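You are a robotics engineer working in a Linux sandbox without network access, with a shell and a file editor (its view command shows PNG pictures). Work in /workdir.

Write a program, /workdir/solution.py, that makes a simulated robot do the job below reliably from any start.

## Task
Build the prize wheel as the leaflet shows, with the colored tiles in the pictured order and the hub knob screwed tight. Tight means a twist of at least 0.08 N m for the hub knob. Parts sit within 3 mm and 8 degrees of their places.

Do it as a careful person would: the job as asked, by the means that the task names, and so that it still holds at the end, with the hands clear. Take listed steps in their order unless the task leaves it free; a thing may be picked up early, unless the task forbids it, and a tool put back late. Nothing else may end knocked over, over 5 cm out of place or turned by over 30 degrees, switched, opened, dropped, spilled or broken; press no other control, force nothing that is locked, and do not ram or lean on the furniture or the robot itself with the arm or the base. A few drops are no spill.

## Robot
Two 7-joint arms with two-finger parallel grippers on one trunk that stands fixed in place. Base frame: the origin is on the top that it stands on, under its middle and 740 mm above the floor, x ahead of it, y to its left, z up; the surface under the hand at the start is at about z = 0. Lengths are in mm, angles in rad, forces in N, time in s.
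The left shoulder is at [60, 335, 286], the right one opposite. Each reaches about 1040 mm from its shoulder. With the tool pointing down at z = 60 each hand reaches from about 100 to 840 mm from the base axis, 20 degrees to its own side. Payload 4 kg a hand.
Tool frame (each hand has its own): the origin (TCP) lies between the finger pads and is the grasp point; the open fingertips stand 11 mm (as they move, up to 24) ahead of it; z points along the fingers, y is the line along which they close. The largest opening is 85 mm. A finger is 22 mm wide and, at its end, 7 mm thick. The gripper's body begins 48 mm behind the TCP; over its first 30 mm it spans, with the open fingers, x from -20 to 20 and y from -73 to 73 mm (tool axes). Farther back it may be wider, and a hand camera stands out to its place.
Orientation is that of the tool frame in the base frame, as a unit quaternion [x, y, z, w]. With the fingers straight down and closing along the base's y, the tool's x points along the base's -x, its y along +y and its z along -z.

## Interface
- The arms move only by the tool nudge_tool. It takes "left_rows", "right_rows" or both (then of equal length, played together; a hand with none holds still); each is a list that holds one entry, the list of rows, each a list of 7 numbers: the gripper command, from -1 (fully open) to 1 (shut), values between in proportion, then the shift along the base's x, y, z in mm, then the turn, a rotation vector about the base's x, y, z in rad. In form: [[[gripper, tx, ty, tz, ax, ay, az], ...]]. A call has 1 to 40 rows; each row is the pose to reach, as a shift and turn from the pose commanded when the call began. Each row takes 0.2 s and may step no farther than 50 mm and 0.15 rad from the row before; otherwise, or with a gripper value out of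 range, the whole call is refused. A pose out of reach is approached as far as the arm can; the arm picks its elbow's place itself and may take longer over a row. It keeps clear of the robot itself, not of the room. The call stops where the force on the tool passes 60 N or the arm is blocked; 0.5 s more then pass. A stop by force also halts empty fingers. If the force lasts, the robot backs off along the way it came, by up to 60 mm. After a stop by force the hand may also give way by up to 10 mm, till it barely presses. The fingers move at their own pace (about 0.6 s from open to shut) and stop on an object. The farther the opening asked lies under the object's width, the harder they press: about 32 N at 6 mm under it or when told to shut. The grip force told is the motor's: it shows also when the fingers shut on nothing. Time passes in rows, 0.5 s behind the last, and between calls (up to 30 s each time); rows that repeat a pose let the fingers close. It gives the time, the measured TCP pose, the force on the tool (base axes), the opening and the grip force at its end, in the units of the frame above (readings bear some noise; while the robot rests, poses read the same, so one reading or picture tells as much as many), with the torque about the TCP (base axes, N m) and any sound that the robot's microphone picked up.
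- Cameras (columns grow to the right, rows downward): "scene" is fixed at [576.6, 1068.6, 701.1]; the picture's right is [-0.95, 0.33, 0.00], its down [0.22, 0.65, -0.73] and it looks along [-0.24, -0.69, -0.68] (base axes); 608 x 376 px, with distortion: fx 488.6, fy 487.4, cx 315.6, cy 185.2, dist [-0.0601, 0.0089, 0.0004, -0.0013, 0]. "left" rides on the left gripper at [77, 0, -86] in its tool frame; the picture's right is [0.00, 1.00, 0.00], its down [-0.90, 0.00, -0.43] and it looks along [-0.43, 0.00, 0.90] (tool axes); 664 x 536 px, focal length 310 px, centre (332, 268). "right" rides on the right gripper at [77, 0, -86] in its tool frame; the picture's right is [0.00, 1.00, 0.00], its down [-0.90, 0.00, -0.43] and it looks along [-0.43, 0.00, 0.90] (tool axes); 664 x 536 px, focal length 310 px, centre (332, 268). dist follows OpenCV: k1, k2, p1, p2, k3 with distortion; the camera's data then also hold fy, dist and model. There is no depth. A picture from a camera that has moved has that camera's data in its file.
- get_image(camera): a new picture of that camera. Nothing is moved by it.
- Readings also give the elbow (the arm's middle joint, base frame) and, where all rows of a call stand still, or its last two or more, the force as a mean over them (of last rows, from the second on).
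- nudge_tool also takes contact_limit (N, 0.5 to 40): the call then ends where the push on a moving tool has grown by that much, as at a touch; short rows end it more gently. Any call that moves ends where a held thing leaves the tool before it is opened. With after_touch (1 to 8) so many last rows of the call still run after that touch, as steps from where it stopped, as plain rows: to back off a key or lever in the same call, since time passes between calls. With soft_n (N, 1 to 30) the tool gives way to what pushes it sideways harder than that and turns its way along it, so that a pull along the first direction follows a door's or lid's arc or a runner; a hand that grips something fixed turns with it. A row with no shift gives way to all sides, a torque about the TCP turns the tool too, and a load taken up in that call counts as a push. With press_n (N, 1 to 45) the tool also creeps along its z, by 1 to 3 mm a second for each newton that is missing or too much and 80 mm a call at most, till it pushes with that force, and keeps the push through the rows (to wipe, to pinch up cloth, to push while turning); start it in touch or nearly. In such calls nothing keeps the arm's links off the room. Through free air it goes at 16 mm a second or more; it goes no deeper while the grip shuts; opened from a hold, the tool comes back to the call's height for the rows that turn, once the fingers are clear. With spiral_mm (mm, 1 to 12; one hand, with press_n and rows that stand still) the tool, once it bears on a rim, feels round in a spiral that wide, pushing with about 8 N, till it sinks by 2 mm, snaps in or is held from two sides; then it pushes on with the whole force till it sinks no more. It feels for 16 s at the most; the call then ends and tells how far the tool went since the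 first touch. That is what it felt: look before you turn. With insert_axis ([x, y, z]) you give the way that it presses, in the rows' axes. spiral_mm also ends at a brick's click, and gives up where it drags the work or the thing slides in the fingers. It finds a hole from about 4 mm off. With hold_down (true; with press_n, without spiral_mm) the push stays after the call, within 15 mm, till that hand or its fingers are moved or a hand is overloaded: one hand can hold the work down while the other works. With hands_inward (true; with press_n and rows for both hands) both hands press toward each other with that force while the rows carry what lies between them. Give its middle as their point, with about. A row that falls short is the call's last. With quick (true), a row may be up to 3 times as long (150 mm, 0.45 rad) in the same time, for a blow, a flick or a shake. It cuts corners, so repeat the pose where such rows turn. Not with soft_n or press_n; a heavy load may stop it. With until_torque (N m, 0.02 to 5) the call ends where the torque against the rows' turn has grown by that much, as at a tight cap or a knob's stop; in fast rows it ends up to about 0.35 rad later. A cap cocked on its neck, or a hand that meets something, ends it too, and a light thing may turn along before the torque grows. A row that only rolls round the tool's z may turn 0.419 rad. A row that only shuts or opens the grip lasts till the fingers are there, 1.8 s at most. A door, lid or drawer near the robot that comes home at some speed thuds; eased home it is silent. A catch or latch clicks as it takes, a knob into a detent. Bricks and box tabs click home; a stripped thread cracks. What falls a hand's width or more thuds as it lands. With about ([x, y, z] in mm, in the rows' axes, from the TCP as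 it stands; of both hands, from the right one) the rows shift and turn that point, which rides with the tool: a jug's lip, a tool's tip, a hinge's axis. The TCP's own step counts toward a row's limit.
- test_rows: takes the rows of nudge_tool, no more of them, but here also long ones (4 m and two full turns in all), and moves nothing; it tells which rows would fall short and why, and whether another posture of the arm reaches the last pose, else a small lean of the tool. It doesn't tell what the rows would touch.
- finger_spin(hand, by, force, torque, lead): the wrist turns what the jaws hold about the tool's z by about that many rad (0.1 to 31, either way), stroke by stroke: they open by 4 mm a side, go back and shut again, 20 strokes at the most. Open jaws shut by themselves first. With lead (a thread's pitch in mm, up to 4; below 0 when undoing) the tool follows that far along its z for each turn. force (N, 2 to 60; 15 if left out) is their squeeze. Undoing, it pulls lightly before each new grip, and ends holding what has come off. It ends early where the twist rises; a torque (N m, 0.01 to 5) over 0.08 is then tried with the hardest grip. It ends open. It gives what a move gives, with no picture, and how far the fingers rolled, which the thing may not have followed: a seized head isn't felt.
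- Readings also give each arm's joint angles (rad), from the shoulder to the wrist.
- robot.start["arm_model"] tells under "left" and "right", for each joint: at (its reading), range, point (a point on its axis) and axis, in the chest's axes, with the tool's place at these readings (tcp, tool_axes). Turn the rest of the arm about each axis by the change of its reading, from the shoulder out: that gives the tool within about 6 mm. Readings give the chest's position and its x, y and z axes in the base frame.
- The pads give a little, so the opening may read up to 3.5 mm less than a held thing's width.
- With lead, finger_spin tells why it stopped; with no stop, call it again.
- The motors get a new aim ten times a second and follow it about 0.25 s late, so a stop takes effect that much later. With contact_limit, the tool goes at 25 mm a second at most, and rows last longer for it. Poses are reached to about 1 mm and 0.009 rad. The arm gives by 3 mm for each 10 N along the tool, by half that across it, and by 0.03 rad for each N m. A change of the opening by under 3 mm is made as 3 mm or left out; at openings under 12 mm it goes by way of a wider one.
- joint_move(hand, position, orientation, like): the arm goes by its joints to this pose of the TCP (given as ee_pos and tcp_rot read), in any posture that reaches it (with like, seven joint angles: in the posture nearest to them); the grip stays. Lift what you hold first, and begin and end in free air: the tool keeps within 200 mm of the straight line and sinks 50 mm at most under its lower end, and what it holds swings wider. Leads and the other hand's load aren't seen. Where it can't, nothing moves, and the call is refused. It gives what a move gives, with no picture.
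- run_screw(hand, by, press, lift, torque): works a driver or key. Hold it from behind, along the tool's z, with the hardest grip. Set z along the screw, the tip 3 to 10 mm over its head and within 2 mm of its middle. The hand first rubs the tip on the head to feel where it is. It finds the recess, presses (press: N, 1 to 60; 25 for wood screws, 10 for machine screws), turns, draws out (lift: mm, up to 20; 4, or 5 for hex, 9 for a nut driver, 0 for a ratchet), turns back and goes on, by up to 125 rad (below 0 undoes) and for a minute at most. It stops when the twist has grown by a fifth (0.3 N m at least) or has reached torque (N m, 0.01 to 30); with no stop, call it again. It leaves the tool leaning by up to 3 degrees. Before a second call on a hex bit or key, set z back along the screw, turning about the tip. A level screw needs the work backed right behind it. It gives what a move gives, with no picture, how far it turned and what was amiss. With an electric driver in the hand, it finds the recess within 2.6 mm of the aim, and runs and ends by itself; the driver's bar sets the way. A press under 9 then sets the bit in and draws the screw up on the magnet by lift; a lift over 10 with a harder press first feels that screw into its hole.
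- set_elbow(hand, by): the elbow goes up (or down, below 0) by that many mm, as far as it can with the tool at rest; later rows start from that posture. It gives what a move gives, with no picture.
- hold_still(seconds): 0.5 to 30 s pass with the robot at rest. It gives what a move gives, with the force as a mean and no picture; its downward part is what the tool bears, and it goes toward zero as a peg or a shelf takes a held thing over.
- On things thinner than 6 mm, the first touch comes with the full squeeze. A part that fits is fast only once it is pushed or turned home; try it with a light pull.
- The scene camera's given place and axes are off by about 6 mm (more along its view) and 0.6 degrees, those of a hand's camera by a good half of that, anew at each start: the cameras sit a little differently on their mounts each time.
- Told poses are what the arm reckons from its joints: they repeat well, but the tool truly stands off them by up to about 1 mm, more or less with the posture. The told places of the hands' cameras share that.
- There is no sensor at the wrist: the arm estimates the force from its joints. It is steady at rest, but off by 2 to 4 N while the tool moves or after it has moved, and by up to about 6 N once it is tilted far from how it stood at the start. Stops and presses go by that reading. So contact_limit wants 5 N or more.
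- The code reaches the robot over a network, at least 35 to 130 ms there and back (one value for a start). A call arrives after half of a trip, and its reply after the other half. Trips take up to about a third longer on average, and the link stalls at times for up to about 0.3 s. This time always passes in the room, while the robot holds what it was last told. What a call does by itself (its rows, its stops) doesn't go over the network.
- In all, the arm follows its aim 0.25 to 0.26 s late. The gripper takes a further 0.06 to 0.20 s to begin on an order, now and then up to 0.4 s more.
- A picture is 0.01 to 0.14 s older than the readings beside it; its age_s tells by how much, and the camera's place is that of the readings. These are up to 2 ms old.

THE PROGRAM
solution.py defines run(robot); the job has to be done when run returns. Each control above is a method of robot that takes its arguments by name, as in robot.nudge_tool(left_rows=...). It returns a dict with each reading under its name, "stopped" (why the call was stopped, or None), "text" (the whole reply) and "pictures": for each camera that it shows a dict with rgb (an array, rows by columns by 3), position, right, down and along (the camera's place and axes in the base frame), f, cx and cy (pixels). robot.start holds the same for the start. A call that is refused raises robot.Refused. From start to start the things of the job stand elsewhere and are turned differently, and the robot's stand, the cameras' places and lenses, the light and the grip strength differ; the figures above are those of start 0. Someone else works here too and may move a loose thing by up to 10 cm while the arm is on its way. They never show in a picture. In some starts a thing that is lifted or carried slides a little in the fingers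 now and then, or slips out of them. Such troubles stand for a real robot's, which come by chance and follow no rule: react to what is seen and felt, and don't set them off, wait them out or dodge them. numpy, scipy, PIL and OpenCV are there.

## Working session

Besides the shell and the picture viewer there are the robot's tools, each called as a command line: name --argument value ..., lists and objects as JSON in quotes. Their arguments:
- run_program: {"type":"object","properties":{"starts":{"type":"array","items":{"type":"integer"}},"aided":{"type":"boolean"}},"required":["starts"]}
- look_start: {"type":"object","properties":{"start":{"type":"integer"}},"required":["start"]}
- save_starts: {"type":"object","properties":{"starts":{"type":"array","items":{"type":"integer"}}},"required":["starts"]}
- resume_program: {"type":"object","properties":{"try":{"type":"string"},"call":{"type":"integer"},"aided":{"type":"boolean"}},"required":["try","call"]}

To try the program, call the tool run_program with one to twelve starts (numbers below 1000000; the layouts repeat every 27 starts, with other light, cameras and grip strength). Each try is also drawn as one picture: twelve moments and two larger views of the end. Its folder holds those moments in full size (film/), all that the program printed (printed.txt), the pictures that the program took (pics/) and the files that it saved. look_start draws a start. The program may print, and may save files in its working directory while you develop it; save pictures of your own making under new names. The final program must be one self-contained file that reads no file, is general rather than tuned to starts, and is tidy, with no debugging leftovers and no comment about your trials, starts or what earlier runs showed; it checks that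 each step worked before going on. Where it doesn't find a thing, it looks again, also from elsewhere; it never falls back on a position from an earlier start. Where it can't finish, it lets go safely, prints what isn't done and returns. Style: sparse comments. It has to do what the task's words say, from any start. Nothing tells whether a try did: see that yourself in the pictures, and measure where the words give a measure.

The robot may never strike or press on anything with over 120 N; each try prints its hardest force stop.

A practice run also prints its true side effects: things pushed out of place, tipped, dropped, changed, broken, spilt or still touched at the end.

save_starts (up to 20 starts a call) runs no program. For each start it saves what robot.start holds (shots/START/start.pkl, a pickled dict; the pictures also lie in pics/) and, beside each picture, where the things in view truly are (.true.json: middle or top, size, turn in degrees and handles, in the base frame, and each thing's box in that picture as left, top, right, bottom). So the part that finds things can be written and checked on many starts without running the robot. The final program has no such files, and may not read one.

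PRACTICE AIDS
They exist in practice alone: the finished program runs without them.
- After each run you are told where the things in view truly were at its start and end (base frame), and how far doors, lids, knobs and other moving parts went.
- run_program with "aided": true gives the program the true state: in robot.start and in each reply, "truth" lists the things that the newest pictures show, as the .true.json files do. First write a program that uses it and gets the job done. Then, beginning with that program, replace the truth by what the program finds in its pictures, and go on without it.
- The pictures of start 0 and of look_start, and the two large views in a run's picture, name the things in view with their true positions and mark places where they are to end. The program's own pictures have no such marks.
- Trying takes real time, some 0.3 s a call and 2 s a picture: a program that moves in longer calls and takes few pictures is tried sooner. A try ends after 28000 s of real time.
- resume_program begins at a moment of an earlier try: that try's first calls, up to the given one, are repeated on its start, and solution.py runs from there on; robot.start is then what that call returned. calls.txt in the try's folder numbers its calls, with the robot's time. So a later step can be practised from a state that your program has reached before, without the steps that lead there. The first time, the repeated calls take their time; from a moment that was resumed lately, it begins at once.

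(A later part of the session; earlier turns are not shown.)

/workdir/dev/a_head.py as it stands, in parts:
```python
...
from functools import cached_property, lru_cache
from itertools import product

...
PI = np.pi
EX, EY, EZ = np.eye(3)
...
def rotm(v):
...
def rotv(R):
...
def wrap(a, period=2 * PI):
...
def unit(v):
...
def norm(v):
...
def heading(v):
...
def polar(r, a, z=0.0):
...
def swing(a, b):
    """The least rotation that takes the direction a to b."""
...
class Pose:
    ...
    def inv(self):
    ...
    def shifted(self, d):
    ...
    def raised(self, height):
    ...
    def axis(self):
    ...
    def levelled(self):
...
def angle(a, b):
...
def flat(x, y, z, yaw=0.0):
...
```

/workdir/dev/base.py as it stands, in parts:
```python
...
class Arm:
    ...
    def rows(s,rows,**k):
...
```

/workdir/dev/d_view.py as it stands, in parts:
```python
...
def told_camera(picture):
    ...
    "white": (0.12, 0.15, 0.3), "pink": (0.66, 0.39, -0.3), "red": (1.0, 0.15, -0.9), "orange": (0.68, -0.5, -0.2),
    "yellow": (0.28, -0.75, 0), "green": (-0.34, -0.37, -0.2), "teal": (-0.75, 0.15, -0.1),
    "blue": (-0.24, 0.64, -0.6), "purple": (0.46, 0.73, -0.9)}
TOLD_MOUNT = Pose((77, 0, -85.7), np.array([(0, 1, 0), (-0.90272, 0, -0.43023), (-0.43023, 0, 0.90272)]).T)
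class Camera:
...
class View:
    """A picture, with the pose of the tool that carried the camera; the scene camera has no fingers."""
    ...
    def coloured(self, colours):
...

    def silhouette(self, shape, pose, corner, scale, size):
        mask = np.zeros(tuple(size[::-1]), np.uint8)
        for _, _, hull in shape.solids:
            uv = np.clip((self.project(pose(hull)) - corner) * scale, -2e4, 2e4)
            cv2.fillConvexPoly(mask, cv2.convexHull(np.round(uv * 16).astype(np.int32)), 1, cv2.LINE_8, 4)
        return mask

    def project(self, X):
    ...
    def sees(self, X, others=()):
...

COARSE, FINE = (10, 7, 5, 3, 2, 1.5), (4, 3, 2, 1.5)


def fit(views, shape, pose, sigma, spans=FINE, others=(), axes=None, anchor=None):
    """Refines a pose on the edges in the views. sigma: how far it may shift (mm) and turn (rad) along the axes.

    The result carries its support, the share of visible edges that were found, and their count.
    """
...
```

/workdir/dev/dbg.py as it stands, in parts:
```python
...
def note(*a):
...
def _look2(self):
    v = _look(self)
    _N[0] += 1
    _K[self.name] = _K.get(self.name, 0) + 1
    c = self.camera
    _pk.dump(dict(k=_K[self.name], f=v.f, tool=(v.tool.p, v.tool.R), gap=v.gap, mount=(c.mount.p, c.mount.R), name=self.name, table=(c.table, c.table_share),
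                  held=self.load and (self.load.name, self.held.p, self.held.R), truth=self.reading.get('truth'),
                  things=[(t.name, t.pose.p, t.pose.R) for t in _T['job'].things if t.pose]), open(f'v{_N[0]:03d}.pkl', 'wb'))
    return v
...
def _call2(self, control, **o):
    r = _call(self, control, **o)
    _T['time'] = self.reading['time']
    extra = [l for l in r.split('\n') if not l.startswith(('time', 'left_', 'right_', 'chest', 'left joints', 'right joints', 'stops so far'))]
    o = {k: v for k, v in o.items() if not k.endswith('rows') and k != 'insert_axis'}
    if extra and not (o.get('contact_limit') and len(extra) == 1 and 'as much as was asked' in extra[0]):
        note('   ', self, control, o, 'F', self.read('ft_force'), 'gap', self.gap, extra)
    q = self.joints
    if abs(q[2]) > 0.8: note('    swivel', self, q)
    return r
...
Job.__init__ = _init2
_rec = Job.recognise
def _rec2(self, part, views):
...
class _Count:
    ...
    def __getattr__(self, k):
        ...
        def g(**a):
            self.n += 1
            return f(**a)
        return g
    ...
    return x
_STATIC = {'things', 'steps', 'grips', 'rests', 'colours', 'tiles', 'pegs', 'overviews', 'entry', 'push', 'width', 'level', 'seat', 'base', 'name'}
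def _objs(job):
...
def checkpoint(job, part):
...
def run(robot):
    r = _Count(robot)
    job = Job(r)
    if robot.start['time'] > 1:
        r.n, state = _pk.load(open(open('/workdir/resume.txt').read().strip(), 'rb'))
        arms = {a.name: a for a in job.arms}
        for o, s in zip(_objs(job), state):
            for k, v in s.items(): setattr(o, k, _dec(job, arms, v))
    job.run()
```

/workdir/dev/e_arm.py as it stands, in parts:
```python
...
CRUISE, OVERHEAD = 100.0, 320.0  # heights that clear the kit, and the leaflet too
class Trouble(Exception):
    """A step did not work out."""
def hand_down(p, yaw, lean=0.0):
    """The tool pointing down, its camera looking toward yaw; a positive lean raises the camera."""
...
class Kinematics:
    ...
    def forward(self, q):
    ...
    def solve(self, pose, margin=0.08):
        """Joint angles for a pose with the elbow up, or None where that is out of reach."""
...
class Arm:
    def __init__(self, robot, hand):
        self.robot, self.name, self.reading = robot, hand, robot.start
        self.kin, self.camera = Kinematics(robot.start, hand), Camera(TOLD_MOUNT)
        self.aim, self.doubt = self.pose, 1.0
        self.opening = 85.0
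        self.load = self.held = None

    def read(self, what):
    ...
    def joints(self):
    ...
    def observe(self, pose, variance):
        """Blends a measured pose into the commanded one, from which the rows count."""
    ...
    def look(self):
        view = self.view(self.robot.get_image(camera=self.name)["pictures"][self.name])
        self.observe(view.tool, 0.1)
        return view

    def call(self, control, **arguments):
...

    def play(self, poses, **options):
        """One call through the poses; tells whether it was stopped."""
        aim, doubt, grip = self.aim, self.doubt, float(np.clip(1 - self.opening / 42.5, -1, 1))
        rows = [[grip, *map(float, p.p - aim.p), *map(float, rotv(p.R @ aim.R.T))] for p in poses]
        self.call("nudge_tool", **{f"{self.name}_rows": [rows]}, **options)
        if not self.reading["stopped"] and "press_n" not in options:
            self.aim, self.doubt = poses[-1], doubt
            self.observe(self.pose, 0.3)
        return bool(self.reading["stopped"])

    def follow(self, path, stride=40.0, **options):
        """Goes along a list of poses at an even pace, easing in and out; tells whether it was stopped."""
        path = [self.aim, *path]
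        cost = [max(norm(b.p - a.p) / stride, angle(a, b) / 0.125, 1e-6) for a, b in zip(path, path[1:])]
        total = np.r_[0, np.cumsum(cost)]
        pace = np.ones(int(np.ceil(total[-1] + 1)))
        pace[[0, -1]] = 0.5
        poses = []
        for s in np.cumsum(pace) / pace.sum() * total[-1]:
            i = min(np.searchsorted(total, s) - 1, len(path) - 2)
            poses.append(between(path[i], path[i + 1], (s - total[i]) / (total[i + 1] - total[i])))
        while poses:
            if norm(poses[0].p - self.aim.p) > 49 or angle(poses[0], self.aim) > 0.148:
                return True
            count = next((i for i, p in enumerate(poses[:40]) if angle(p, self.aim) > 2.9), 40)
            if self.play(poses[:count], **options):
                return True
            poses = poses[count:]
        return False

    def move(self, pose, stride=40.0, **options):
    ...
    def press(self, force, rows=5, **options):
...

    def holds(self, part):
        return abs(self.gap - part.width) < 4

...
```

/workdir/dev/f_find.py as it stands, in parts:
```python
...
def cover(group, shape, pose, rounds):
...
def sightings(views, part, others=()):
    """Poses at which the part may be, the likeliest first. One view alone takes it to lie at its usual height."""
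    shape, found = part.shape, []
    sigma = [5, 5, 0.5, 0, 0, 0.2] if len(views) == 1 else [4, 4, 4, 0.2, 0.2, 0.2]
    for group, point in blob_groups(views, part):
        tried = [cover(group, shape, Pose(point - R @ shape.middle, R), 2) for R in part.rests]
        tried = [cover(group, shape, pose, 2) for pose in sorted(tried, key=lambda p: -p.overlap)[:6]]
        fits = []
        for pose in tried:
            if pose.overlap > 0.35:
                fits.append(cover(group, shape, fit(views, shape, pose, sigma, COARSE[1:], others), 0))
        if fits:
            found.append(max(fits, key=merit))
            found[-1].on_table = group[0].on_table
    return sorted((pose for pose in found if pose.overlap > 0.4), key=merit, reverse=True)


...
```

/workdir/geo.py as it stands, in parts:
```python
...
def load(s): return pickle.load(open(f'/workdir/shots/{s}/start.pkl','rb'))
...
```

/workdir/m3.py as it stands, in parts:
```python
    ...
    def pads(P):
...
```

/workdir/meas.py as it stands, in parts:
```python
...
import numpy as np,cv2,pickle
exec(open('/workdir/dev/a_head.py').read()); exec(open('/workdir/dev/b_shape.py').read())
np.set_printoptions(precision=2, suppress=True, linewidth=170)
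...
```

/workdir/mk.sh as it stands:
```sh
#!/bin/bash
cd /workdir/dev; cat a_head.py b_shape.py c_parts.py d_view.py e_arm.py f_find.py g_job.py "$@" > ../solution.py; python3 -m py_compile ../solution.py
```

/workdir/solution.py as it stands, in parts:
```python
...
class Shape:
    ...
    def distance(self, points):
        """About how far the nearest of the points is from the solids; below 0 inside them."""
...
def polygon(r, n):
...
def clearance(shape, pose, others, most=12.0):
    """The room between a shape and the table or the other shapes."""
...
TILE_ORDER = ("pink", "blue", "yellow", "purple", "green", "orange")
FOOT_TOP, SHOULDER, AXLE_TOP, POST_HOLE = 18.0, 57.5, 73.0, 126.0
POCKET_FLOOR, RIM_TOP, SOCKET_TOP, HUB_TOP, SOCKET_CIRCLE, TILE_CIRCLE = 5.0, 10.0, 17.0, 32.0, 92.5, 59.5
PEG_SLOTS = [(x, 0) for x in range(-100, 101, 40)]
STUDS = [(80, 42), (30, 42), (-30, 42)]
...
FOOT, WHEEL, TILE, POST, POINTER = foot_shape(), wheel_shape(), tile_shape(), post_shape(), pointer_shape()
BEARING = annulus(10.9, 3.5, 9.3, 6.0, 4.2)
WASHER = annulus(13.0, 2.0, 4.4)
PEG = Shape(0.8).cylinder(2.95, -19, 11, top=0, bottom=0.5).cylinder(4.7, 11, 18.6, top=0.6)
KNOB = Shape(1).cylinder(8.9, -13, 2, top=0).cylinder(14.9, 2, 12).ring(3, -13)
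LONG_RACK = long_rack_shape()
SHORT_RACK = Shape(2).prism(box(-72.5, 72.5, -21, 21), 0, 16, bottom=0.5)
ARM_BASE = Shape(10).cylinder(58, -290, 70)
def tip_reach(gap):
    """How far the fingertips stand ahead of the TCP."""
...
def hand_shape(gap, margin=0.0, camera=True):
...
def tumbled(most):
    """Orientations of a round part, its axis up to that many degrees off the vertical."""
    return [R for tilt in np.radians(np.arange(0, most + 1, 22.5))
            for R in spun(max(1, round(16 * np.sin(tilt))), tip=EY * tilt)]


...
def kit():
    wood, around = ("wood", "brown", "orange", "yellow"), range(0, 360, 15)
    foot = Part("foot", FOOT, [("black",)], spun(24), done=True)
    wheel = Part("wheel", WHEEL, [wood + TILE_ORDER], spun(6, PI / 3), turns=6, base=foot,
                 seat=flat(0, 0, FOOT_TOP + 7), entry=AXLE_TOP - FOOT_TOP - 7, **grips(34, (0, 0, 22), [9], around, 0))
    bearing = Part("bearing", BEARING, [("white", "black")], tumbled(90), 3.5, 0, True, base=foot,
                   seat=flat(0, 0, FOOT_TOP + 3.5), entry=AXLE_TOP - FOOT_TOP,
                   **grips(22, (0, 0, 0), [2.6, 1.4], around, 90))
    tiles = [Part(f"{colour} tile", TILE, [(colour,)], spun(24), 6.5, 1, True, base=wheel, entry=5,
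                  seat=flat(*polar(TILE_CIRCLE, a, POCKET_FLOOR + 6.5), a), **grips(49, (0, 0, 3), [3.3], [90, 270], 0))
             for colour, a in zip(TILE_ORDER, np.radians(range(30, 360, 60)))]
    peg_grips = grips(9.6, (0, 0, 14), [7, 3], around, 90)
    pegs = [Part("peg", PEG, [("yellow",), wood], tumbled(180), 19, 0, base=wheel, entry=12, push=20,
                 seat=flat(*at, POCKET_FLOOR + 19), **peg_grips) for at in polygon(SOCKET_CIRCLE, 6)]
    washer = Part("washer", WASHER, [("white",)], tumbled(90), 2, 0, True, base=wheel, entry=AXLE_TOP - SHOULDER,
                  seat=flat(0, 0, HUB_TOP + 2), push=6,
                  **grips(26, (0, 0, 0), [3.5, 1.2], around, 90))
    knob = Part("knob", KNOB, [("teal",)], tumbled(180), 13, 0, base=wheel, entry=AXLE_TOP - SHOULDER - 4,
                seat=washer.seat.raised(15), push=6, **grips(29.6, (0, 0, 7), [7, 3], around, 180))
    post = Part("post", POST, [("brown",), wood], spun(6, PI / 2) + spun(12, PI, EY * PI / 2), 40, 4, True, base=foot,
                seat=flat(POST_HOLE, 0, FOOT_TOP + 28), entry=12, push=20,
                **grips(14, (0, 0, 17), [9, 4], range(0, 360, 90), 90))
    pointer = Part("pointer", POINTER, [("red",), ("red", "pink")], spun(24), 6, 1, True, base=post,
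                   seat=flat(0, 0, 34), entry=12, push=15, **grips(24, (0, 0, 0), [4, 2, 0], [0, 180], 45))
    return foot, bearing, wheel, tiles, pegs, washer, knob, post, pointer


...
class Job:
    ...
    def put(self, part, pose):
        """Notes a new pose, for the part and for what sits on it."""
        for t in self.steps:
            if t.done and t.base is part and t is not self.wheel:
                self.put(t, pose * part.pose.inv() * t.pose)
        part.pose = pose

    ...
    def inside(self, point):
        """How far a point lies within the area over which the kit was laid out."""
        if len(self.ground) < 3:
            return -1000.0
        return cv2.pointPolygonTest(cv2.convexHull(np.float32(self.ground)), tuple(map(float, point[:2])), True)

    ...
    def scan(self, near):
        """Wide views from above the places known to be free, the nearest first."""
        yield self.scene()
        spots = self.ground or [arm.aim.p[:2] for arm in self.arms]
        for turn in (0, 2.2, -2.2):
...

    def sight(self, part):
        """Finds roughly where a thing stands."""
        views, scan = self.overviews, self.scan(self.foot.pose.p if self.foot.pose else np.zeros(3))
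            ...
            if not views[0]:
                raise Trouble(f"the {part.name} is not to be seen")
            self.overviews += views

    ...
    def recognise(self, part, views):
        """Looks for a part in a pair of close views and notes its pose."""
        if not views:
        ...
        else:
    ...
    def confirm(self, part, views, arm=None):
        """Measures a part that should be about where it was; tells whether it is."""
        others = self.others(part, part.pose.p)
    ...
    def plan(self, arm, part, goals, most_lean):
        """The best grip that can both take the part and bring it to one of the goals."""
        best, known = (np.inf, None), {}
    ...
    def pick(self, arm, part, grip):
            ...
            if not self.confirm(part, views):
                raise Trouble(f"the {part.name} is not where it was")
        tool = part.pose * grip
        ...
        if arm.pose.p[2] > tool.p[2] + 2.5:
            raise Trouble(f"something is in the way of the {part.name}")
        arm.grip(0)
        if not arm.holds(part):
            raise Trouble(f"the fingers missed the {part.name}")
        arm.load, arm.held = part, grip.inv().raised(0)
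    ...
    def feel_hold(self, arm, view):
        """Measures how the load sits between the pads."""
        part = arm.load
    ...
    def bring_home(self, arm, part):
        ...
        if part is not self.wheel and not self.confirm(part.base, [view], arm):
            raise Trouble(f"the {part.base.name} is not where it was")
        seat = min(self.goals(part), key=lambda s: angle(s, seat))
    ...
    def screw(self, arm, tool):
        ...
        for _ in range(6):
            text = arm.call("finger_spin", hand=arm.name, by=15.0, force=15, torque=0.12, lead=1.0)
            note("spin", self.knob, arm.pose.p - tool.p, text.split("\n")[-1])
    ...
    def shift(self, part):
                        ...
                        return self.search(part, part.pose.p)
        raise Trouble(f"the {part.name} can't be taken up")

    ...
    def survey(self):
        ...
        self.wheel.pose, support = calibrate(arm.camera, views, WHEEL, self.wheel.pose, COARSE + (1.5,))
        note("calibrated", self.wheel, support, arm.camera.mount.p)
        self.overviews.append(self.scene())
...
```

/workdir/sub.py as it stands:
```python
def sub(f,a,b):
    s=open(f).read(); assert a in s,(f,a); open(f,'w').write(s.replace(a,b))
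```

View /workdir/v/a.png

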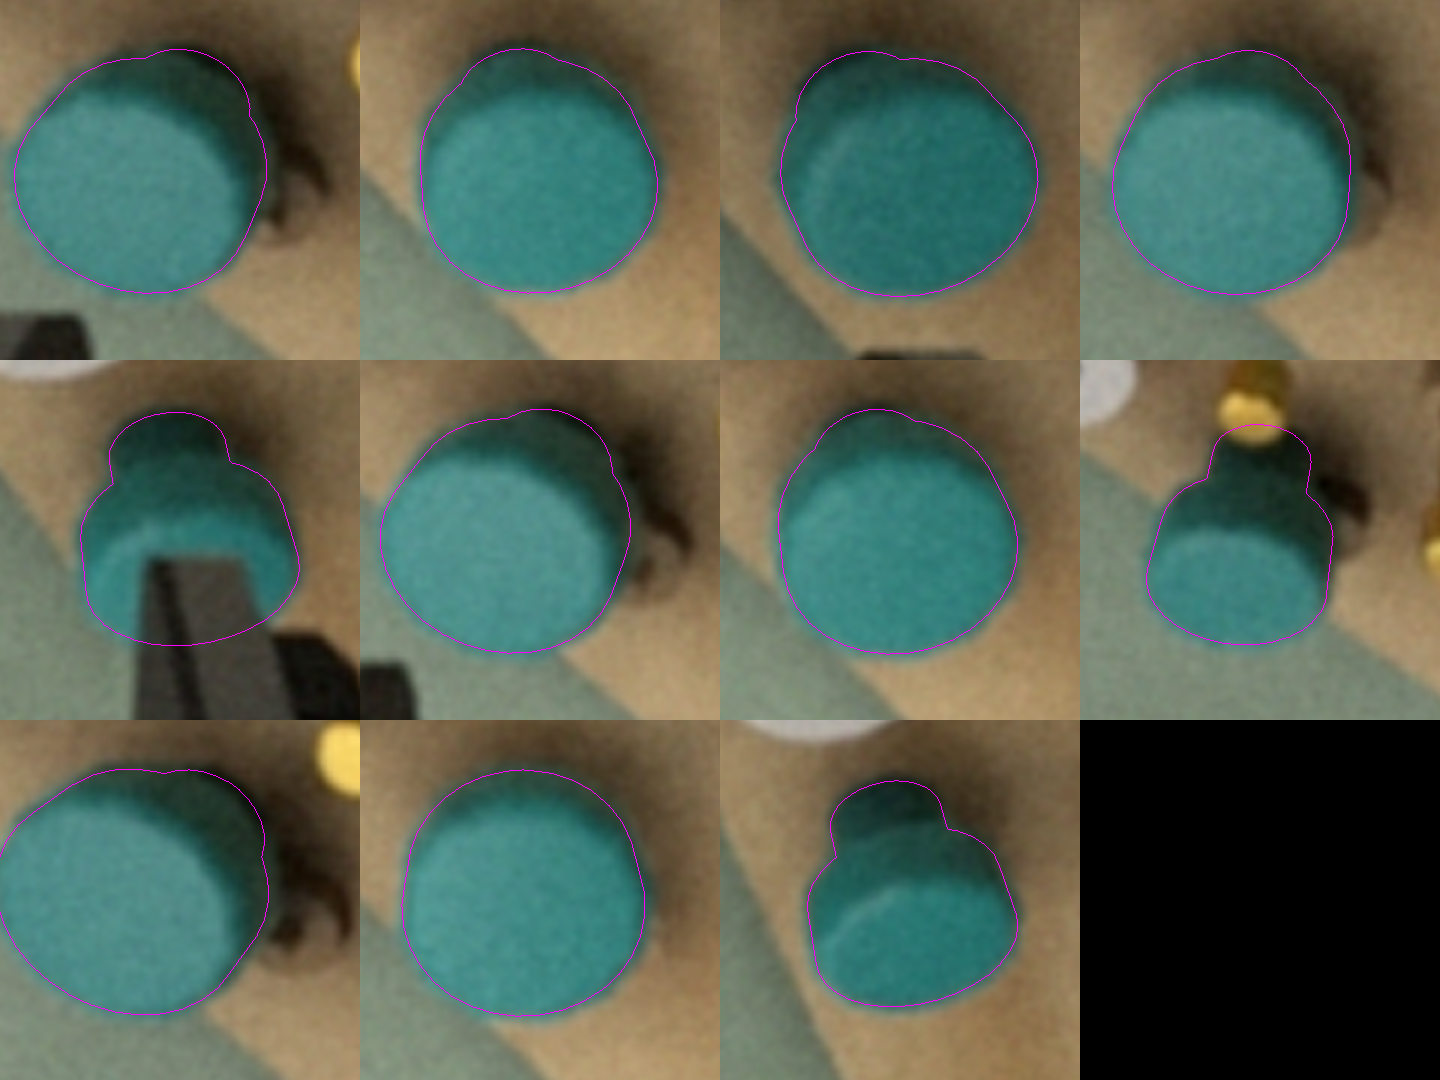

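```bash
cd /workdir; cp -r dev dev_old2; python3 - <<'E'
from sub import sub
sub('dev/d_view.py','''"teal": (-0.75, 0.15, -0.1),
    "blue"''','''"teal": (-0.7, 0.13, -0.1),
    "dark teal": (-0.34, -0.03, -0.8), "blue"''')
e='dev/e_arm.py'
sub(e,"self.observe(self.pose, 0.3)","self.observe(self.pose, 2.0)")
sub(e,"self.load = self.held = None","self.load, self.held, self.width = None, None, 0.0")
s=open(e).read()
i=s.index("    def play(self"); j=s.index("    def follow(")
s=s[:i]+'''    def rows(self, poses):
        aim, grip = self.aim, float(np.clip(1 - self.opening / 42.5, -1, 1))
        return {f"{self.name}_rows": [[[grip, *map(float, p.p - aim.p), *map(float, rotv(p.R @ aim.R.T))]
                                       for p in poses]]}

    def play(self, poses, **options):
        """One call through the poses; tells whether it was stopped."""
        doubt = self.doubt
        self.call("nudge_tool", **self.rows(poses), **options)
        if not self.reading["stopped"] and "press_n" not in options:
            self.aim, self.doubt = poses[-1], doubt
            self.observe(self.pose, 2.0)
        if self.load and not self.holds():
            raise Trouble(f"the {self.load.name} slipped out")
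        return bool(self.reading["stopped"])

'''+s[j:]
i=s.index("    def holds(self")
s=s[:i]+'''    def holds(self):
        return self.width - 4.5 < self.gap < self.width + 3

    def above(self, pose, height=CRUISE):
        """The pose, raised until the hand and its load are clear of that height."""
        lowest = pose(hand_shape(30).cloud)[:, 2].min()
        if self.load:
            lowest = min(lowest, (pose * self.held)(self.load.shape.cloud)[:, 2].min())
        return pose.raised(max(height - lowest, 0))

    def route(self, goal, height):
        """Up to the height, across without passing the wrist's stop, and down to the goal."""
        start, end = self.above(self.aim, height), self.above(goal, height)
        q0, q1 = self.joints, self.kin.solve(goal, 0)
        if q1 is None:
            raise Trouble("a pose is out of reach")
        steps = np.linspace(0, 1, 21)
        chain = [self.kin.forward(q0 + s * (q1 - q0))[0] for s in steps]
        turns = [rotv(p.R @ c.R.T) for p, c in ((start, chain[0]), (end, chain[-1]))]
        path = []
        for s, c in zip(steps, chain):
            R = rotm((1 - s) * turns[0] + s * turns[1]) @ c.R
            pose = Pose(c.p + (1 - s) * (start.p - chain[0].p) + s * (end.p - chain[-1].p),
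                        swing(R[:, 2], unit((1 - s) * start.axis + s * end.axis)) @ R)
            pose.p[2] = (1 - s) * start.p[2] + s * end.p[2]
            path.append(self.above(pose, height))
        return [*path, goal]

    def reaches(self, goal, height=CRUISE):
        """Asks the robot, which knows its own body."""
        try:
            return "every row is in reach" in self.robot.test_rows(**self.rows(self.route(goal, height)))["text"]
        except (Trouble, self.robot.Refused):
            return False

    def travel(self, goal, height=CRUISE):
        stopped = self.follow(self.route(goal, height))
        if stopped or norm(self.pose.p - goal.p) > 6 or angle(self.pose, goal) > 0.06:
            raise Trouble("the arm did not get there")
'''
open(e,'w').write(s)
f='dev/f_find.py'
sub(f,"""        tried = [cover(group, shape, pose, 2) for pose in sorted(tried, key=lambda p: -p.overlap)[:6]]
""","""        tried = [cover(group, shape, pose, 2) for pose in tried[:1] + sorted(tried[1:], key=lambda p: -p.overlap)[:6]]
""")
E
cat > dev/g_job.py <<'E'

# ---------------------------------------------------------------- the parts

@dataclass(eq=False)
class Part:
    name: str
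    shape: Shape
    colours: list  # sets of colours to look for
    rests: list  # orientations in which it may lie
    level: float = 0.0  # height of its origin when it stands on the table
    turns: int = 1  # how many turns about its axis look alike; 0 for a round part
    flips: bool = False  # whether it is the same either way up
    grips: list = ()
    base: "Part" = None
    seat: Pose = None  # in the frame of the base
    entry: float = 0.0  # how far above the seat it may first meet the base
    drop: float = 0.0  # how far above the seat the fingers may let go
    push: float = 0.0  # with which the fingertips press it home
    pose: Pose = None
    sure: bool = False  # measured from nearby, and not missed since
    done: bool = False

    def alike(self, pose):
        return [pose * flat(0, 0, 0, a) for a in np.arange(self.turns or 12) * 2 * PI / (self.turns or 12)]


@dataclass(eq=False)
class Grip:
    cost: float
    tool: Pose  # in the frame of the part
    width: float

    @property
    def opening(self):
        return min(self.width + 11, 85)


def spun(count, period=2 * PI, tip=np.zeros(3)):
    return [rotm(EZ * period * k / count) @ rotm(tip) for k in range(count)]


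def tumbled(most):
    """Orientations of a round part, its axis up to that many degrees off the vertical."""
    return [R for tilt in np.radians(np.arange(0, most + 1, 22.5))
            for R in spun(max(1, round(16 * np.sin(tilt))), tip=EY * tilt)]


def grips(width, pinch, depths, spins, most_lean, cost=0.0):
    """The pinch point lies at a depth behind the fingertips; a leaning pad may also take it near its corner."""
    found = []
    for spin, lean, depth in product(spins, range(-most_lean, most_lean + 1, 5), depths):
        tool = hand_down(pinch, np.radians(spin), np.radians(lean))
        for aside in (0, -5.5, 5.5) if abs(lean) >= 10 else (0,):
            found.append(Grip(cost + abs(lean) / 6 + (depths[0] - depth) / 2 + abs(aside) / 3,
                              tool * Pose((aside, 0, depth - tip_reach(width))), width))
    return found


WOOD, TEAL = ("wood", "brown", "orange", "yellow"), ("teal", "dark teal")


def kit():
    around = range(0, 360, 30)
    foot = Part("foot", FOOT, [("black",)], spun(24), done=True)
    bearing = Part("bearing", BEARING, [("white", "black")], tumbled(90), 3.5, 0, True,
                   grips(22, (0, 0, 0), [2.6, 1.4], around, 90), foot, flat(0, 0, FOOT_TOP + 3.5),
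                   entry=AXLE_TOP - FOOT_TOP, drop=SHOULDER - FOOT_TOP + 3, push=45)
    wheel = Part("wheel", WHEEL, [WOOD + TILE_ORDER + TEAL + ("white",)], spun(6, PI / 3), 0, 6, False,
                 grips(34, (0, 0, 22), [9], around, 0), foot, flat(0, 0, FOOT_TOP + 7), entry=AXLE_TOP - FOOT_TOP - 7)
    tile_grips = grips(49, (0, 0, 3), [3.3], [90, 270], 45) + grips(80.4, (14, 0, 2), [4, 2], [0, 180], 50, 4)
    tiles = [Part(f"{colour} tile", TILE, [(colour,)], spun(24), 6.5, 1, True, tile_grips, wheel,
                  flat(*polar(TILE_CIRCLE, a, POCKET_FLOOR + 6.5), a), entry=5.5)
             for colour, a in zip(TILE_ORDER, np.radians(range(30, 360, 60)))]
    peg_grips = grips(9.6, (0, 0, 14), [7, 3], around, 90)
    pegs = [Part("peg", PEG, [("yellow",), WOOD], tumbled(180), 19, 0, False, peg_grips, wheel,
                 flat(*at, POCKET_FLOOR + 19), entry=12, drop=8, push=20) for at in polygon(SOCKET_CIRCLE, 6)]
    washer = Part("washer", WASHER, [("white",)], tumbled(90), 2, 0, True, grips(26, (0, 0, 0), [3.5, 1.2], around, 90),
                  wheel, flat(0, 0, HUB_TOP + 2), entry=16, drop=8)
    knob = Part("knob", KNOB, [TEAL], tumbled(180), 13, 0, False, grips(29.6, (0, 0, 6), [7, 3], around, 180),
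                wheel, flat(0, 0, HUB_TOP + 17), entry=12, drop=10)
    post = Part("post", POST, [("brown",), WOOD], spun(6, PI / 2) + spun(12, PI, EY * PI / 2), 40, 4, True,
                grips(14, (0, 0, 17), [9, 4], range(0, 360, 90), 90), foot, flat(POST_HOLE, 0, FOOT_TOP + 28),
                entry=12, drop=8, push=30)
    pointer = Part("pointer", POINTER, [("red",), ("red", "pink")], spun(24), 6, 1, True,
                   grips(24, (0, 0, 0), [4, 2], [0, 180], 45), post, flat(0, 0, 34), entry=12, drop=8, push=30)
    return foot, bearing, wheel, tiles, pegs, washer, knob, post, pointer


# ---------------------------------------------------------------- the bench

class Bench:
    """Keeps track of where the things are."""

    def __init__(self, robot):
        self.robot = robot
        self.arm, self.idle = Arm(robot, "left"), Arm(robot, "right")
        (self.foot, self.bearing, self.wheel, self.tiles, self.pegs,
         self.washer, self.knob, self.post, self.pointer) = kit()
        self.rack = Part("rack", LONG_RACK, [WOOD + TEAL + ("white", "black")], spun(24))
        self.stand = Part("stand", SHORT_RACK, [WOOD + ("red",)], spun(12, PI), turns=2)
        self.steps = [self.bearing, self.wheel, *self.tiles, *self.pegs, self.washer, self.knob, self.post, self.pointer]
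        self.things = [self.foot, self.rack, self.stand, *self.steps]
        self.scene_camera = Camera(Pose())
        self.overviews, self.ground = [], []

    @property
    def arms(self):
        return self.arm, self.idle

    def scene(self, reply=None):
        picture = (reply or self.robot.get_image(camera="scene"))["pictures"]["scene"]
        return View(picture, self.scene_camera, told_camera(picture))

    def others(self, part, near, reach=150):
        return [(t.shape, t.pose) for t in self.things if t is not part and t is not self.arm.load
                and t.pose and norm(t.pose.p - near) < reach + t.shape.radius]

    def occluders(self, part, views):
        found = self.others(part, part.pose.p)
        return found + [(self.arm.load.shape, v.tool * self.arm.held) for v in views[-1:] if self.arm.load]

    def put(self, part, pose):
        """Notes a new pose, for the part and for what sits on it."""
        for t in self.steps:
            if t.done and t.base is part:
                self.put(t, t.pose.shifted(pose.p - part.pose.p) if t is self.wheel else pose * part.pose.inv() * t.pose)
        part.pose = pose

    def accept(self, part, pose, views):
        """Notes a measured pose: of those that look alike, the one that fits what was known."""
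        if part.flips and pose.axis[2] < 0:
            pose = pose * Pose(R=rotm(EX * PI))
        if pose.tilt < (0.12 if not part.turns else 0.035):
            pose = pose.levelled()
        known = part.pose or pose
        if not part.turns:
            pose = Pose(pose.p, swing(known.axis, pose.axis) @ known.R)
        pose = min(part.alike(pose), key=lambda p: angle(p, known) - self.tiles_seen(part, p, views))
        if part is self.wheel and part.done and norm(pose.p - known.p) > 4:
            self.put(self.foot, self.foot.pose.shifted((pose.p - known.p) * [1, 1, 0]))
            self.foot.sure = False
        self.put(part, pose)
        part.sure = True

    def tiles_seen(self, part, pose, views):
        """How many of the part's tiles show their colour where they would be."""
        spots = [(0, y, 6.5) for y in (-22, 22)] + [(x, y, 6.5) for x in (-16, 16) for y in (-9, 9)]
        count = 0
        for tile in self.tiles:
            if tile.done and tile.base is part:
                count += views[-1].shows((pose * tile.seat)(spots), tile.colours[0]) > 0.4
        return 4 * count

    def inside(self, point):
        """How far a point lies within the area over which the kit was laid out."""
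        if len(self.ground) < 3:
            return -1000.0
        return cv2.pointPolygonTest(cv2.convexHull(np.float32(self.ground)), tuple(map(float, point[:2])), True)

    def spotted(self, views, part):
        found = [pose for view in views for pose in sightings([view], part)
                 if pose.on_table or self.inside(pose.p) > -60]
        return sorted(found, key=merit, reverse=True)

    def scan(self, near):
        """Wide views from above the places known to be free, the nearest first."""
        yield self.scene()
        spots = self.ground or [arm.aim.p[:2] for arm in self.arms]
        for turn in (0, 2.2, -2.2):
            visited = []
            for spot in sorted(spots, key=lambda s: norm(s - near[:2])):
                arm = self.arm if self.ground else min(self.arms, key=lambda a: norm(a.aim.p[:2] - spot))
                away = spot - arm.kin.shoulder[:2]
                tool = hand_down([*(spot + unit(away) * max(280 - norm(away), 0)), OVERHEAD + 25], heading(away) + PI + turn)
                if all(norm(spot - other) > 170 for other in visited) and arm.reaches(tool, OVERHEAD):
                    visited.append(spot)
                    arm.travel(tool, OVERHEAD)
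                    yield arm.look()

    def sight(self, part):
        """Finds roughly where a thing stands."""
        views, scan = self.overviews, self.scan(self.foot.pose.p if self.foot.pose else np.zeros(3))
        while True:
            found = [pose for pose in self.spotted(views, part) if pose.overlap > 0.7 and pose.support > 0.33]
            if found:
                part.pose = found[0]
                self.ground.append(part.pose.p[:2])
                return
            views = [next(scan, None)]
            if not views[0]:
                raise Trouble(f"the {part.name} is not to be seen")
            self.overviews += views

    def stereo(self, point, turn=0.0, height=135):
        """Two views of the point from side by side."""
        arm = self.arm
        facing = heading(-arm.aim.R[:, 0]) + turn
        for lean, off_axis, turn in product((0, -0.35, -0.6), (0.25, 0.42, 0.03), np.radians(sorted(range(-180, 180, 30), key=abs))):
            tool = hand_down((0, 0, height), facing + turn, lean)
            eye, ray = tool(TOLD_MOUNT.p), tool.R @ (-np.sin(off_axis), 0, np.cos(off_axis))
            tool = arm.above(tool.shifted((point - eye - ray * (point[2] - eye[2]) / ray[2]) * [1, 1, 0]))
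            pair = sorted((tool.shifted(side * 50 * tool.R[:, 1]) for side in (-1, 1)), key=lambda p: norm(p.p - arm.aim.p))
            if all(arm.kin.solve(p) is not None and self.inside(p.p) > -130 for p in pair) and all(map(arm.reaches, pair)):
                arm.opening = arm.opening if arm.load else 85
                return [arm.travel(p) or arm.look() for p in pair]
        return []

    def recognise(self, part, views):
        """Looks for a part in a pair of close views and notes its pose."""
        if not views:
            return False
        if part.shape.extent > 60:
            others = self.others(part, views[0].tool.p, 300)
            found = [fit(views, part.shape, pose, [5, 5, 2, 0.05, 0.05, 0.2], COARSE, others)
                     for pose in self.spotted(views, part)[:3] if pose.overlap > 0.55]
            found.sort(key=lambda p: -p.support)
        else:
            found = sightings(views, part)
        taken = [t.pose.p for t in self.steps if t is not part and t.shape is part.shape and t.sure]
        for pose in found:
            if pose.support > 0.4 and all(norm(pose.p - p) > 8 for p in taken):
                self.accept(part, pose, views)
                return True
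        return False

    def confirm(self, part, views):
        """Measures a part that should be about where it was; tells whether it is."""
        others, last = self.occluders(part, views), part.pose
        tip = 0.15 if last.tilt > 0.05 else 0.01
        sigma = [5, 5, 0.8, tip, tip, 0.15 * bool(part.turns)]
        pose = best(fit(views, part.shape, last, sigma, spans, others, last.R) for spans in (FINE, COARSE))
        if part is self.wheel and pose.support < 0.8:
            pose = best(fit(views, WHEEL, pose * flat(0, 0, 0, a), sigma, COARSE[2:], others, pose.R) for a in SIXTH)
        newest = fit(views[-1:], part.shape, pose, [0.3] * 3 + [0] * 3, (1.5,), others)
        note("confirm", part, pose, newest.support)
        part.sure = min(pose.support, newest.support) > 0.4
        if part.sure:
            self.accept(part, pose, views)
        return part.sure

    def locate(self, part):
        """Makes sure of a part: first where it was, then further afield."""
        near = part.pose.p
        for turn in (0, PI / 2):
            views = [] if part.sure else self.stereo(part.pose(part.shape.middle), turn)
            if part.sure or part.done and views and self.confirm(part, views) or self.recognise(part, views):
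                return
        tried = []
        for view in self.scan(near):
            for pose in self.spotted([view], part)[:3]:
                if all(norm(pose.p - p) > 50 for p in tried):
                    tried.append(pose.p)
                    if self.recognise(part, self.stereo(pose.p)):
                        return
        raise Trouble(f"the {part.name} is not to be seen")

    def park(self, arm):
        side = np.sign(arm.kin.shoulder[1])
        spot = np.array([*self.ground[1], 220]) if arm is self.arm else np.array([260, 250 * side, OVERHEAD + 30])
        arm.travel(hand_down(spot, heading(spot - arm.kin.shoulder) + PI), CRUISE if arm is self.arm else OVERHEAD)

    def calibrate(self):
        """Fits the hand camera's mount on the wheel, seen from three sides."""
        arm, wheel, height = self.arm, self.wheel, OVERHEAD
        calibrate(arm.camera, [arm.view(self.robot.start["pictures"][arm.name])], spans=(14, 10, *COARSE))
        for _ in range(4):
            mount, views = arm.camera.mount, []
            inward = heading(arm.kin.shoulder - wheel.pose.p)
            for turn in sorted((-2, 0, 2), key=lambda t: t * np.sign(arm.joints[6])):
                arm.travel(hand_down([*wheel.pose.p[:2], 135], inward + turn), height)
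                views.append(arm.look())
                height = CRUISE
            if self.recognise(wheel, views[-1:]):
                wheel.pose, support = calibrate(arm.camera, views, WHEEL, wheel.pose, COARSE + (1.5,))
                note("calibrated", wheel, support, arm.camera.mount.p)
                if support > 0.72:
                    return
                arm.camera.mount = mount
            else:
                wheel.sure = False
                self.locate(wheel)
        raise Trouble("the hand's camera can't be measured")

    def survey(self):
        start = self.robot.start
        self.overviews = [self.scene(start), *(arm.view(start["pictures"][arm.name]) for arm in self.arms)]
        self.sight(self.foot)
        self.arm, self.idle = sorted(self.arms, key=lambda a: norm(a.kin.shoulder - self.foot.pose.p))
        self.park(self.idle)
        self.sight(self.wheel)
        self.calibrate()
        self.overviews.append(self.scene())
        for part in (self.rack, self.stand, *self.tiles):
            self.sight(part)
        self.locate(self.rack)
        self.ground += [p[:2] for p in self.rack.pose([(x, 20, 0) for x in (-120, 120)])]
        for peg, slot in zip(self.pegs, PEG_SLOTS):
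            peg.pose, peg.sure = self.rack.pose * flat(*slot, 8 + peg.level), True
        for part, stud in zip((self.bearing, self.washer, self.knob), STUDS):
            part.pose = self.rack.pose * flat(*stud, 15 + part.level)
        for part in (self.post, self.pointer):
            part.pose = self.stand.pose.raised(16)
        for group in ((self.washer, self.bearing, self.knob), (self.stand, self.post, self.pointer), self.tiles):
            for part in group:
                if not part.sure:
                    views = self.stereo(part.pose.p)
                    for other in group:
                        if not other.sure and norm(other.pose.p - part.pose.p) < 120:
                            self.recognise(other, views)
        self.foot.done = False
        self.locate(self.foot)
        self.foot.done = True


# ---------------------------------------------------------------- the job

class Job(Bench):
    def awkwardness(self, part, tool, width, opening):
        """What it costs to have the hand there, and the angle of its last joint; None where it can't be."""
        arm, lean = self.arm, PI - tool.tilt
        if lean > 1.15 or lean > 0.55 and self.inside(tool.p - 300 * tool.axis) < -60:
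            return None
        q = arm.kin.solve(tool)
        if q is None or arm.kin.solve(arm.above(tool)) is None:
            return None
        others = self.others(part, tool.p, 150 + 200 * lean) + [(ARM_BASE, Pose(a.kin.shoulder)) for a in self.arms]
        shut, wide = hand_shape(round(width)), hand_shape(round(opening))
        room = min(clearance(wide, tool.raised(2), others, 4), 2 + clearance(shut, tool, others, 2))
        if room < 0.3 or clearance(shut, tool, others, 2) < 0.15:
            return None
        return 1.5 * (4 - room) + 3 * lean ** 2 + 5 * max(abs(q[6]) - 2.6, 0), q[6]

    def plan(self, part, goals, most_lean=PI):
        """The best grip that can both take the part and bring it to one of the goals."""
        queue = [(grip.cost, i, "own", 0) for i, grip in enumerate(part.grips) if PI - grip.tool.tilt < most_lean + 0.01]
        heapify(queue)
        known, asked = {}, 0
        while queue and asked < 12:
            cost, i, stage, wrist = heappop(queue)
            grip = part.grips[i]
            if stage == "own":
                here = self.awkwardness(part, part.pose * grip.tool, grip.width, grip.opening)
                if here:
                    heappush(queue, (cost + here[0] + 0.2 * abs(here[1] - self.arm.joints[6]), i, "taken", here[1]))
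            elif stage == "taken":
                costs = []
                for tool in (goal * grip.tool for goal in goals):
                    key = tuple(np.round(np.r_[tool.p, 50 * tool.R.ravel()] + 0.137))
                    if key not in known:
                        known[key] = self.awkwardness(part, tool, grip.width, min(grip.width + 5, 85))
                    costs += [known[key][0] + 0.2 * abs(known[key][1] - wrist)] if known[key] else []
                if costs:
                    heappush(queue, (cost + min(costs), i, "brought", 0))
            elif self.arm.reaches(part.pose * grip.tool):
                note("plan", part, cost, grip.tool, grip.width)
                return grip
            else:
                asked += 1
        return None

    def best_goal(self, goals, drop):
        arm, ranked = self.arm, []
        for goal in goals:
            there = self.awkwardness(arm.load, (goal * arm.held.inv()).raised(drop + 1.5), arm.width, min(arm.width + 5, 85))
            if there:
                ranked.append((there[0] + 0.4 * abs(there[1] - arm.joints[6]), goal))
        for _, goal in sorted(ranked, key=lambda r: r[0])[:6]:
            if arm.reaches(goal * arm.held.inv()):
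                return goal
        return None

    def seats(self, part):
        if part in (self.wheel, self.pointer):
            return [Pose((part.base.pose * part.seat).p, rotm(EZ * self.heading_of(part)))]
        return part.alike(part.base.pose * part.seat)

    def heading_of(self, part):
        base = part.base
        return min((p.yaw for p in base.alike(base.pose)), key=lambda yaw: abs(wrap(yaw - self.foot.pose.yaw)))

    def seat(self, part):
        return min(self.seats(part), key=lambda s: angle(s, part.pose))

    def free_spots(self, part):
        """Bare places on the table that the arm reaches with ease, the best first."""
        low, high = np.min(self.ground, 0), np.max(self.ground, 0)
        spots = []
        for x, y in product(np.arange(low[0], high[0] + 1, 20), np.arange(low[1], high[1] + 1, 20)):
            spots.append(np.array([x, y, 0.0]))
        ranked = []
        for p in [np.r_[self.ground[1], 0], *spots]:
            if self.inside(p) > -1 and 280 < norm((p - self.arm.kin.shoulder)[:2]) < 640:
                room = min([s.distance(at.inv()([p + EZ * (at.p[2] + 3)])) for s, at in self.others(part, p)] + [150])
                if room > part.shape.extent + 8:
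                    ranked.append((norm(p - part.pose.p) - 8 * min(room, part.shape.extent + 70), p))
        return [p for _, p in sorted(ranked, key=lambda r: r[0])]

    def resting(self, part, spot, tilt):
        """The poses in which a part lies at a spot with its axis tilted that much."""
        poses = [Pose(spot, R) for R in spun(12, tip=EY * tilt)]
        if tilt:
            poses = [pose for p in poses for pose in part.alike(p)]
        return [p.raised(-p(part.shape.cloud)[:, 2].min()) for p in poses]

    # ------------------------------------------------------------ handling

    def reach_for(self, part, grip):
        """Closes the fingers on a part, looking twice on the way."""
        arm, views = self.arm, []
        arm.opening = grip.opening
        for approach in (arm.above, lambda tool: tool.raised(32)):
            (arm.move if views else arm.travel)(approach(part.pose * grip.tool))
            views.append(arm.look())
            was = part.pose
            if not self.confirm(part, views) or angle(was, part.pose) > 0.3:
                raise Trouble(f"the {part.name} is not where it was")
        tool = part.pose * grip.tool
        arm.follow([tool.raised(22), tool], 5, contact_limit=7)
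        if arm.pose.p[2] > tool.p[2] + 2.5:
            part.sure = False
            raise Trouble(f"something is in the way of the {part.name}")
        arm.width = grip.width
        arm.grip(0)
        if not arm.holds():
            part.sure = False
            arm.grip(grip.opening)
            raise Trouble(f"the fingers missed the {part.name}")
        arm.load, arm.held = part, grip.tool.inv()

    def pick(self, part, grip):
        self.reach_for(part, grip)
        self.arm.move(self.arm.aim.raised(30), 10)

    def feel_hold(self, view):
        """Measures how the load sits between the pads."""
        arm, part = self.arm, self.arm.load
        sigma = [1.5, 0.2, 1.5, 0.005, 0.1, 0.03 * bool(part.turns)]
        pose = best(fit([view], part.shape, view.tool * arm.held, sigma, spans, axes=view.tool.R) for spans in (FINE, COARSE))
        if part is self.wheel and pose.support < 0.8:
            pose = best(fit([view], WHEEL, pose * flat(0, 0, 0, a), sigma, COARSE[2:], axes=view.tool.R) for a in SIXTH)
        held = view.tool.inv() * pose
        note("held", part, pose, held.p - arm.held.p, np.degrees(rotv(held.R @ arm.held.R.T)))
        if pose.support > 0.3:
            arm.held = held if angle(held, arm.held) > 0.06 or part.shape.extent > 25 else Pose(held.p, arm.held.R)

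    def release(self):
        arm, part = self.arm, self.arm.load
        part.pose, part.sure, arm.load = arm.pose * arm.held, False, None
        arm.grip(min(arm.width + 5, 85))
        arm.move(arm.aim.raised(25), 10)

    def set_down(self, choices):
        """Lays the load in the first of the choices of poses that the arm can reach."""
        arm = self.arm
        goal = next(filter(None, (self.best_goal(goals, 6) for goals in choices)), None)
        if not goal:
            raise Trouble(f"there is no way to set the {arm.load.name} down")
        tool = goal * arm.held.inv()
        arm.travel(tool.raised(20))
        arm.move(tool.raised(-1), 4, contact_limit=6)
        self.release()

    def shift(self, part):
        """Sets a part down at a free spot, nearer to upright or within easier reach."""
        for tilt, spot in product((0, PI / 2)[:1 + (part.pose.tilt > 1.9)], self.free_spots(part)[:30:10]):
            goals = self.resting(part, spot, tilt)
            grip = self.plan(part, [goal.raised(min(part.drop, 7)) for goal in goals])
            if grip:
                self.pick(part, grip)
                return self.set_down([goals])
        part.sure = False
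        raise Trouble(f"the {part.name} can't be taken up")

    def insert(self, part):
        """Brings the load over its seat and down, as far as it goes with ease."""
        arm = self.arm
        seat = self.best_goal(self.seats(part), part.drop)
        if not seat:
            raise Trouble(f"there is no way to bring the {part.name} to its place")
        arm.travel((seat * arm.held.inv()).raised(part.entry + 16))
        for attempt in range(5):
            view = arm.look()
            self.feel_hold(view)
            if part is not self.wheel and not self.confirm(part.base, [view]):
                raise Trouble(f"the {part.base.name} is not where it was")
            seat = min(self.seats(part), key=lambda s: angle(s, seat))
            tool = seat * arm.held.inv()
            arm.move(tool.raised(part.entry + 3), 15)
            if attempt:
                arm.move(tool.raised(-2), 4, contact_limit=6)
                note("touch", part, arm.pose.p - tool.p, arm.read("ft_force"))
                if arm.pose.p[2] > tool.p[2] + 1.5:
                    arm.press(8, 4)
                    note("press", part, arm.pose.p - tool.p, arm.read("ft_force"))
                if arm.pose.p[2] < tool.p[2] + part.drop + 2:
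                    return
                arm.look()
                arm.move(tool.raised(part.entry + 6), 10)
        part.base.sure = False
        raise Trouble(f"the {part.name} does not go in")

    def tamp(self, part):
        """Presses a part home with the fingertips, astride the axle where it is on that."""
        arm, seat = self.arm, self.seat(part)
        top = seat(part.shape.cloud)[:, 2].max()
        gap = 12.0 if part is self.bearing else 0.0
        tool = next((t for lean, turn in product(np.radians(range(0, -45, -5)), np.radians(sorted(range(-180, 180, 30), key=abs)))
                     for t in [hand_down([*seat.p[:2], top], heading(-arm.aim.R[:, 0]) + turn, lean)]
                     for t in [t * Pose((9 * (lean < 0), 0, -tip_reach(gap)))]
                     if self.awkwardness(part, t.raised(2), gap, gap)), None)
        if not tool:
            raise Trouble(f"the {part.name} can't be pressed")
        arm.opening = gap
        arm.travel(tool.raised(part.drop + 10), top + part.drop + 3)
        arm.move(tool.raised(-2), 4, contact_limit=6)
        note("tamp touch", part, arm.pose.p - tool.p)
        for f in (10, 20, 30, 38, 45, 45):
            if f <= part.push:
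                arm.press(f, 8)
                note("tamp", part, f, arm.pose.p - tool.p, arm.read("ft_force"))
        arm.grip(30 if gap else 0)
        arm.move(arm.aim.raised(30), 10)

    def screw(self):
        arm = self.arm
        tool = self.seat(self.knob) * arm.held.inv()
        for _ in range(6):
            text = arm.call("finger_spin", hand=arm.name, by=15.0, force=15, torque=0.12, lead=1.0)
            note("spin", self.knob, arm.pose.p - tool.p)
            arm.look()
            if "rose" in text or "tight" in text:
                break
        self.release()

    def check(self, part):
        arm = self.arm
        arm.opening = 70
        arm.move(arm.above(arm.aim, CRUISE + 5))
        view = arm.look()
        if part is not self.wheel:
            self.confirm(part.base, [view])
        seat = self.seat(part)
        part.pose = seat
        self.confirm(part, [view])
        note("seated", part, part.pose.p - seat.p, np.degrees(angle(part.pose, seat)))
        part.done = part.sure and norm(part.pose.p - seat.p) < 2.5 and angle(part.pose, seat) < 0.1

    # ------------------------------------------------------------ the steps

    def advance(self, part):
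        arm = self.arm
        self.locate(part.base)
        if not arm.load:
            self.locate(part)
            if part in (self.wheel, self.post):
                part.pose = min(part.alike(part.pose), key=lambda p: angle(p, self.foot.pose))
            goals = [seat.raised(part.drop) for seat in self.seats(part)]
            grip = self.plan(part, goals, 0 if part is self.knob else 0.45 if part in self.tiles else PI)
            if not grip:
                return self.shift(part)
            self.pick(part, grip)
        self.insert(part)
        if part is self.knob:
            self.screw()
        else:
            self.release()
        if part.push:
            self.tamp(part)
        self.check(part)

    def recover(self):
        arm = self.arm
        if arm.load and not arm.holds():
            part, arm.load = arm.load, None
            part.pose, part.sure = Pose([*arm.pose.p[:2], part.level]), False
        arm.move(arm.above(arm.aim), 15)

    def run(self):
        if not self.ground:
            self.survey()
        for part in self.steps:
            if not part.done:
                checkpoint(self, part)
            for _ in range(6):
                if not part.done:
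                    try:
                        self.advance(part)
                    except Trouble:
                        self.recover()
            if not part.done:
                raise Trouble(f"the {part.name} is not in its place")
        self.park(self.arm)


def run(robot):
    Job(robot).run()
E
python3 - <<'E'
from sub import sub
sub('dev/a_head.py',"from itertools import product","from heapq import heapify, heappop, heappush\nfrom itertools import product")
sub('dev/d_view.py',"""    def silhouette(self""","""    def shows(self, X, colours):
        \"\"\"The share of the points at which the picture has one of the colours.\"\"\"
        u, v = np.round(self.project(X[self.sees(X)])).astype(int).T
        return self.coloured(colours)[v, u].sum() / len(X)

    def silhouette(self""")
sub('dev/d_view.py',"""COARSE, FINE = (10, 7, 5, 3, 2, 1.5), (4, 3, 2, 1.5)
""","""COARSE, FINE = (10, 7, 5, 3, 2, 1.5), (4, 3, 2, 1.5)
SIXTH = np.radians(range(-28, 29, 4))


def best(poses):
    return max(poses, key=lambda pose: pose.support)
""")
d='dev/dbg.py'
sub(d,"_rec = Job.recognise","_rec = Bench.recognise")
sub(d,"'entry', 'push', 'width', 'level',","'entry', 'push', 'drop', 'level',")
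sub(d,"    _pk.dump(dict(k=","    _pk.dump(dict(png=cv2.imencode('.png', v.rgb[:, :, ::-1])[1], k=")
sub(d,"""            self.n += 1
""","""            self.n += 1
""")
sub(d,"    job.run()","""    if 'tweak' in globals(): tweak(job)
    job.run()""")
E
cat > dev/y1.py <<'E'
def tweak(job):
    s = job.survey
    def survey():
        s()
        for t in job.things: note('at', t, t.sure, t.pose)
        raise SystemExit
    job.survey = survey
E
./mk.sh dbg.py; python3 -c "
import time
t=time.time(); exec(open('solution.py').read()); k=kit(); print(time.time()-t, [len(p.grips) for p in (k[1],k[2],k[3][0],k[4][0],k[5],k[6],k[7],k[8])])"
```

```text
0.6285855770111084 [2520, 12, 330, 2520, 2520, 5112, 840, 204]
```

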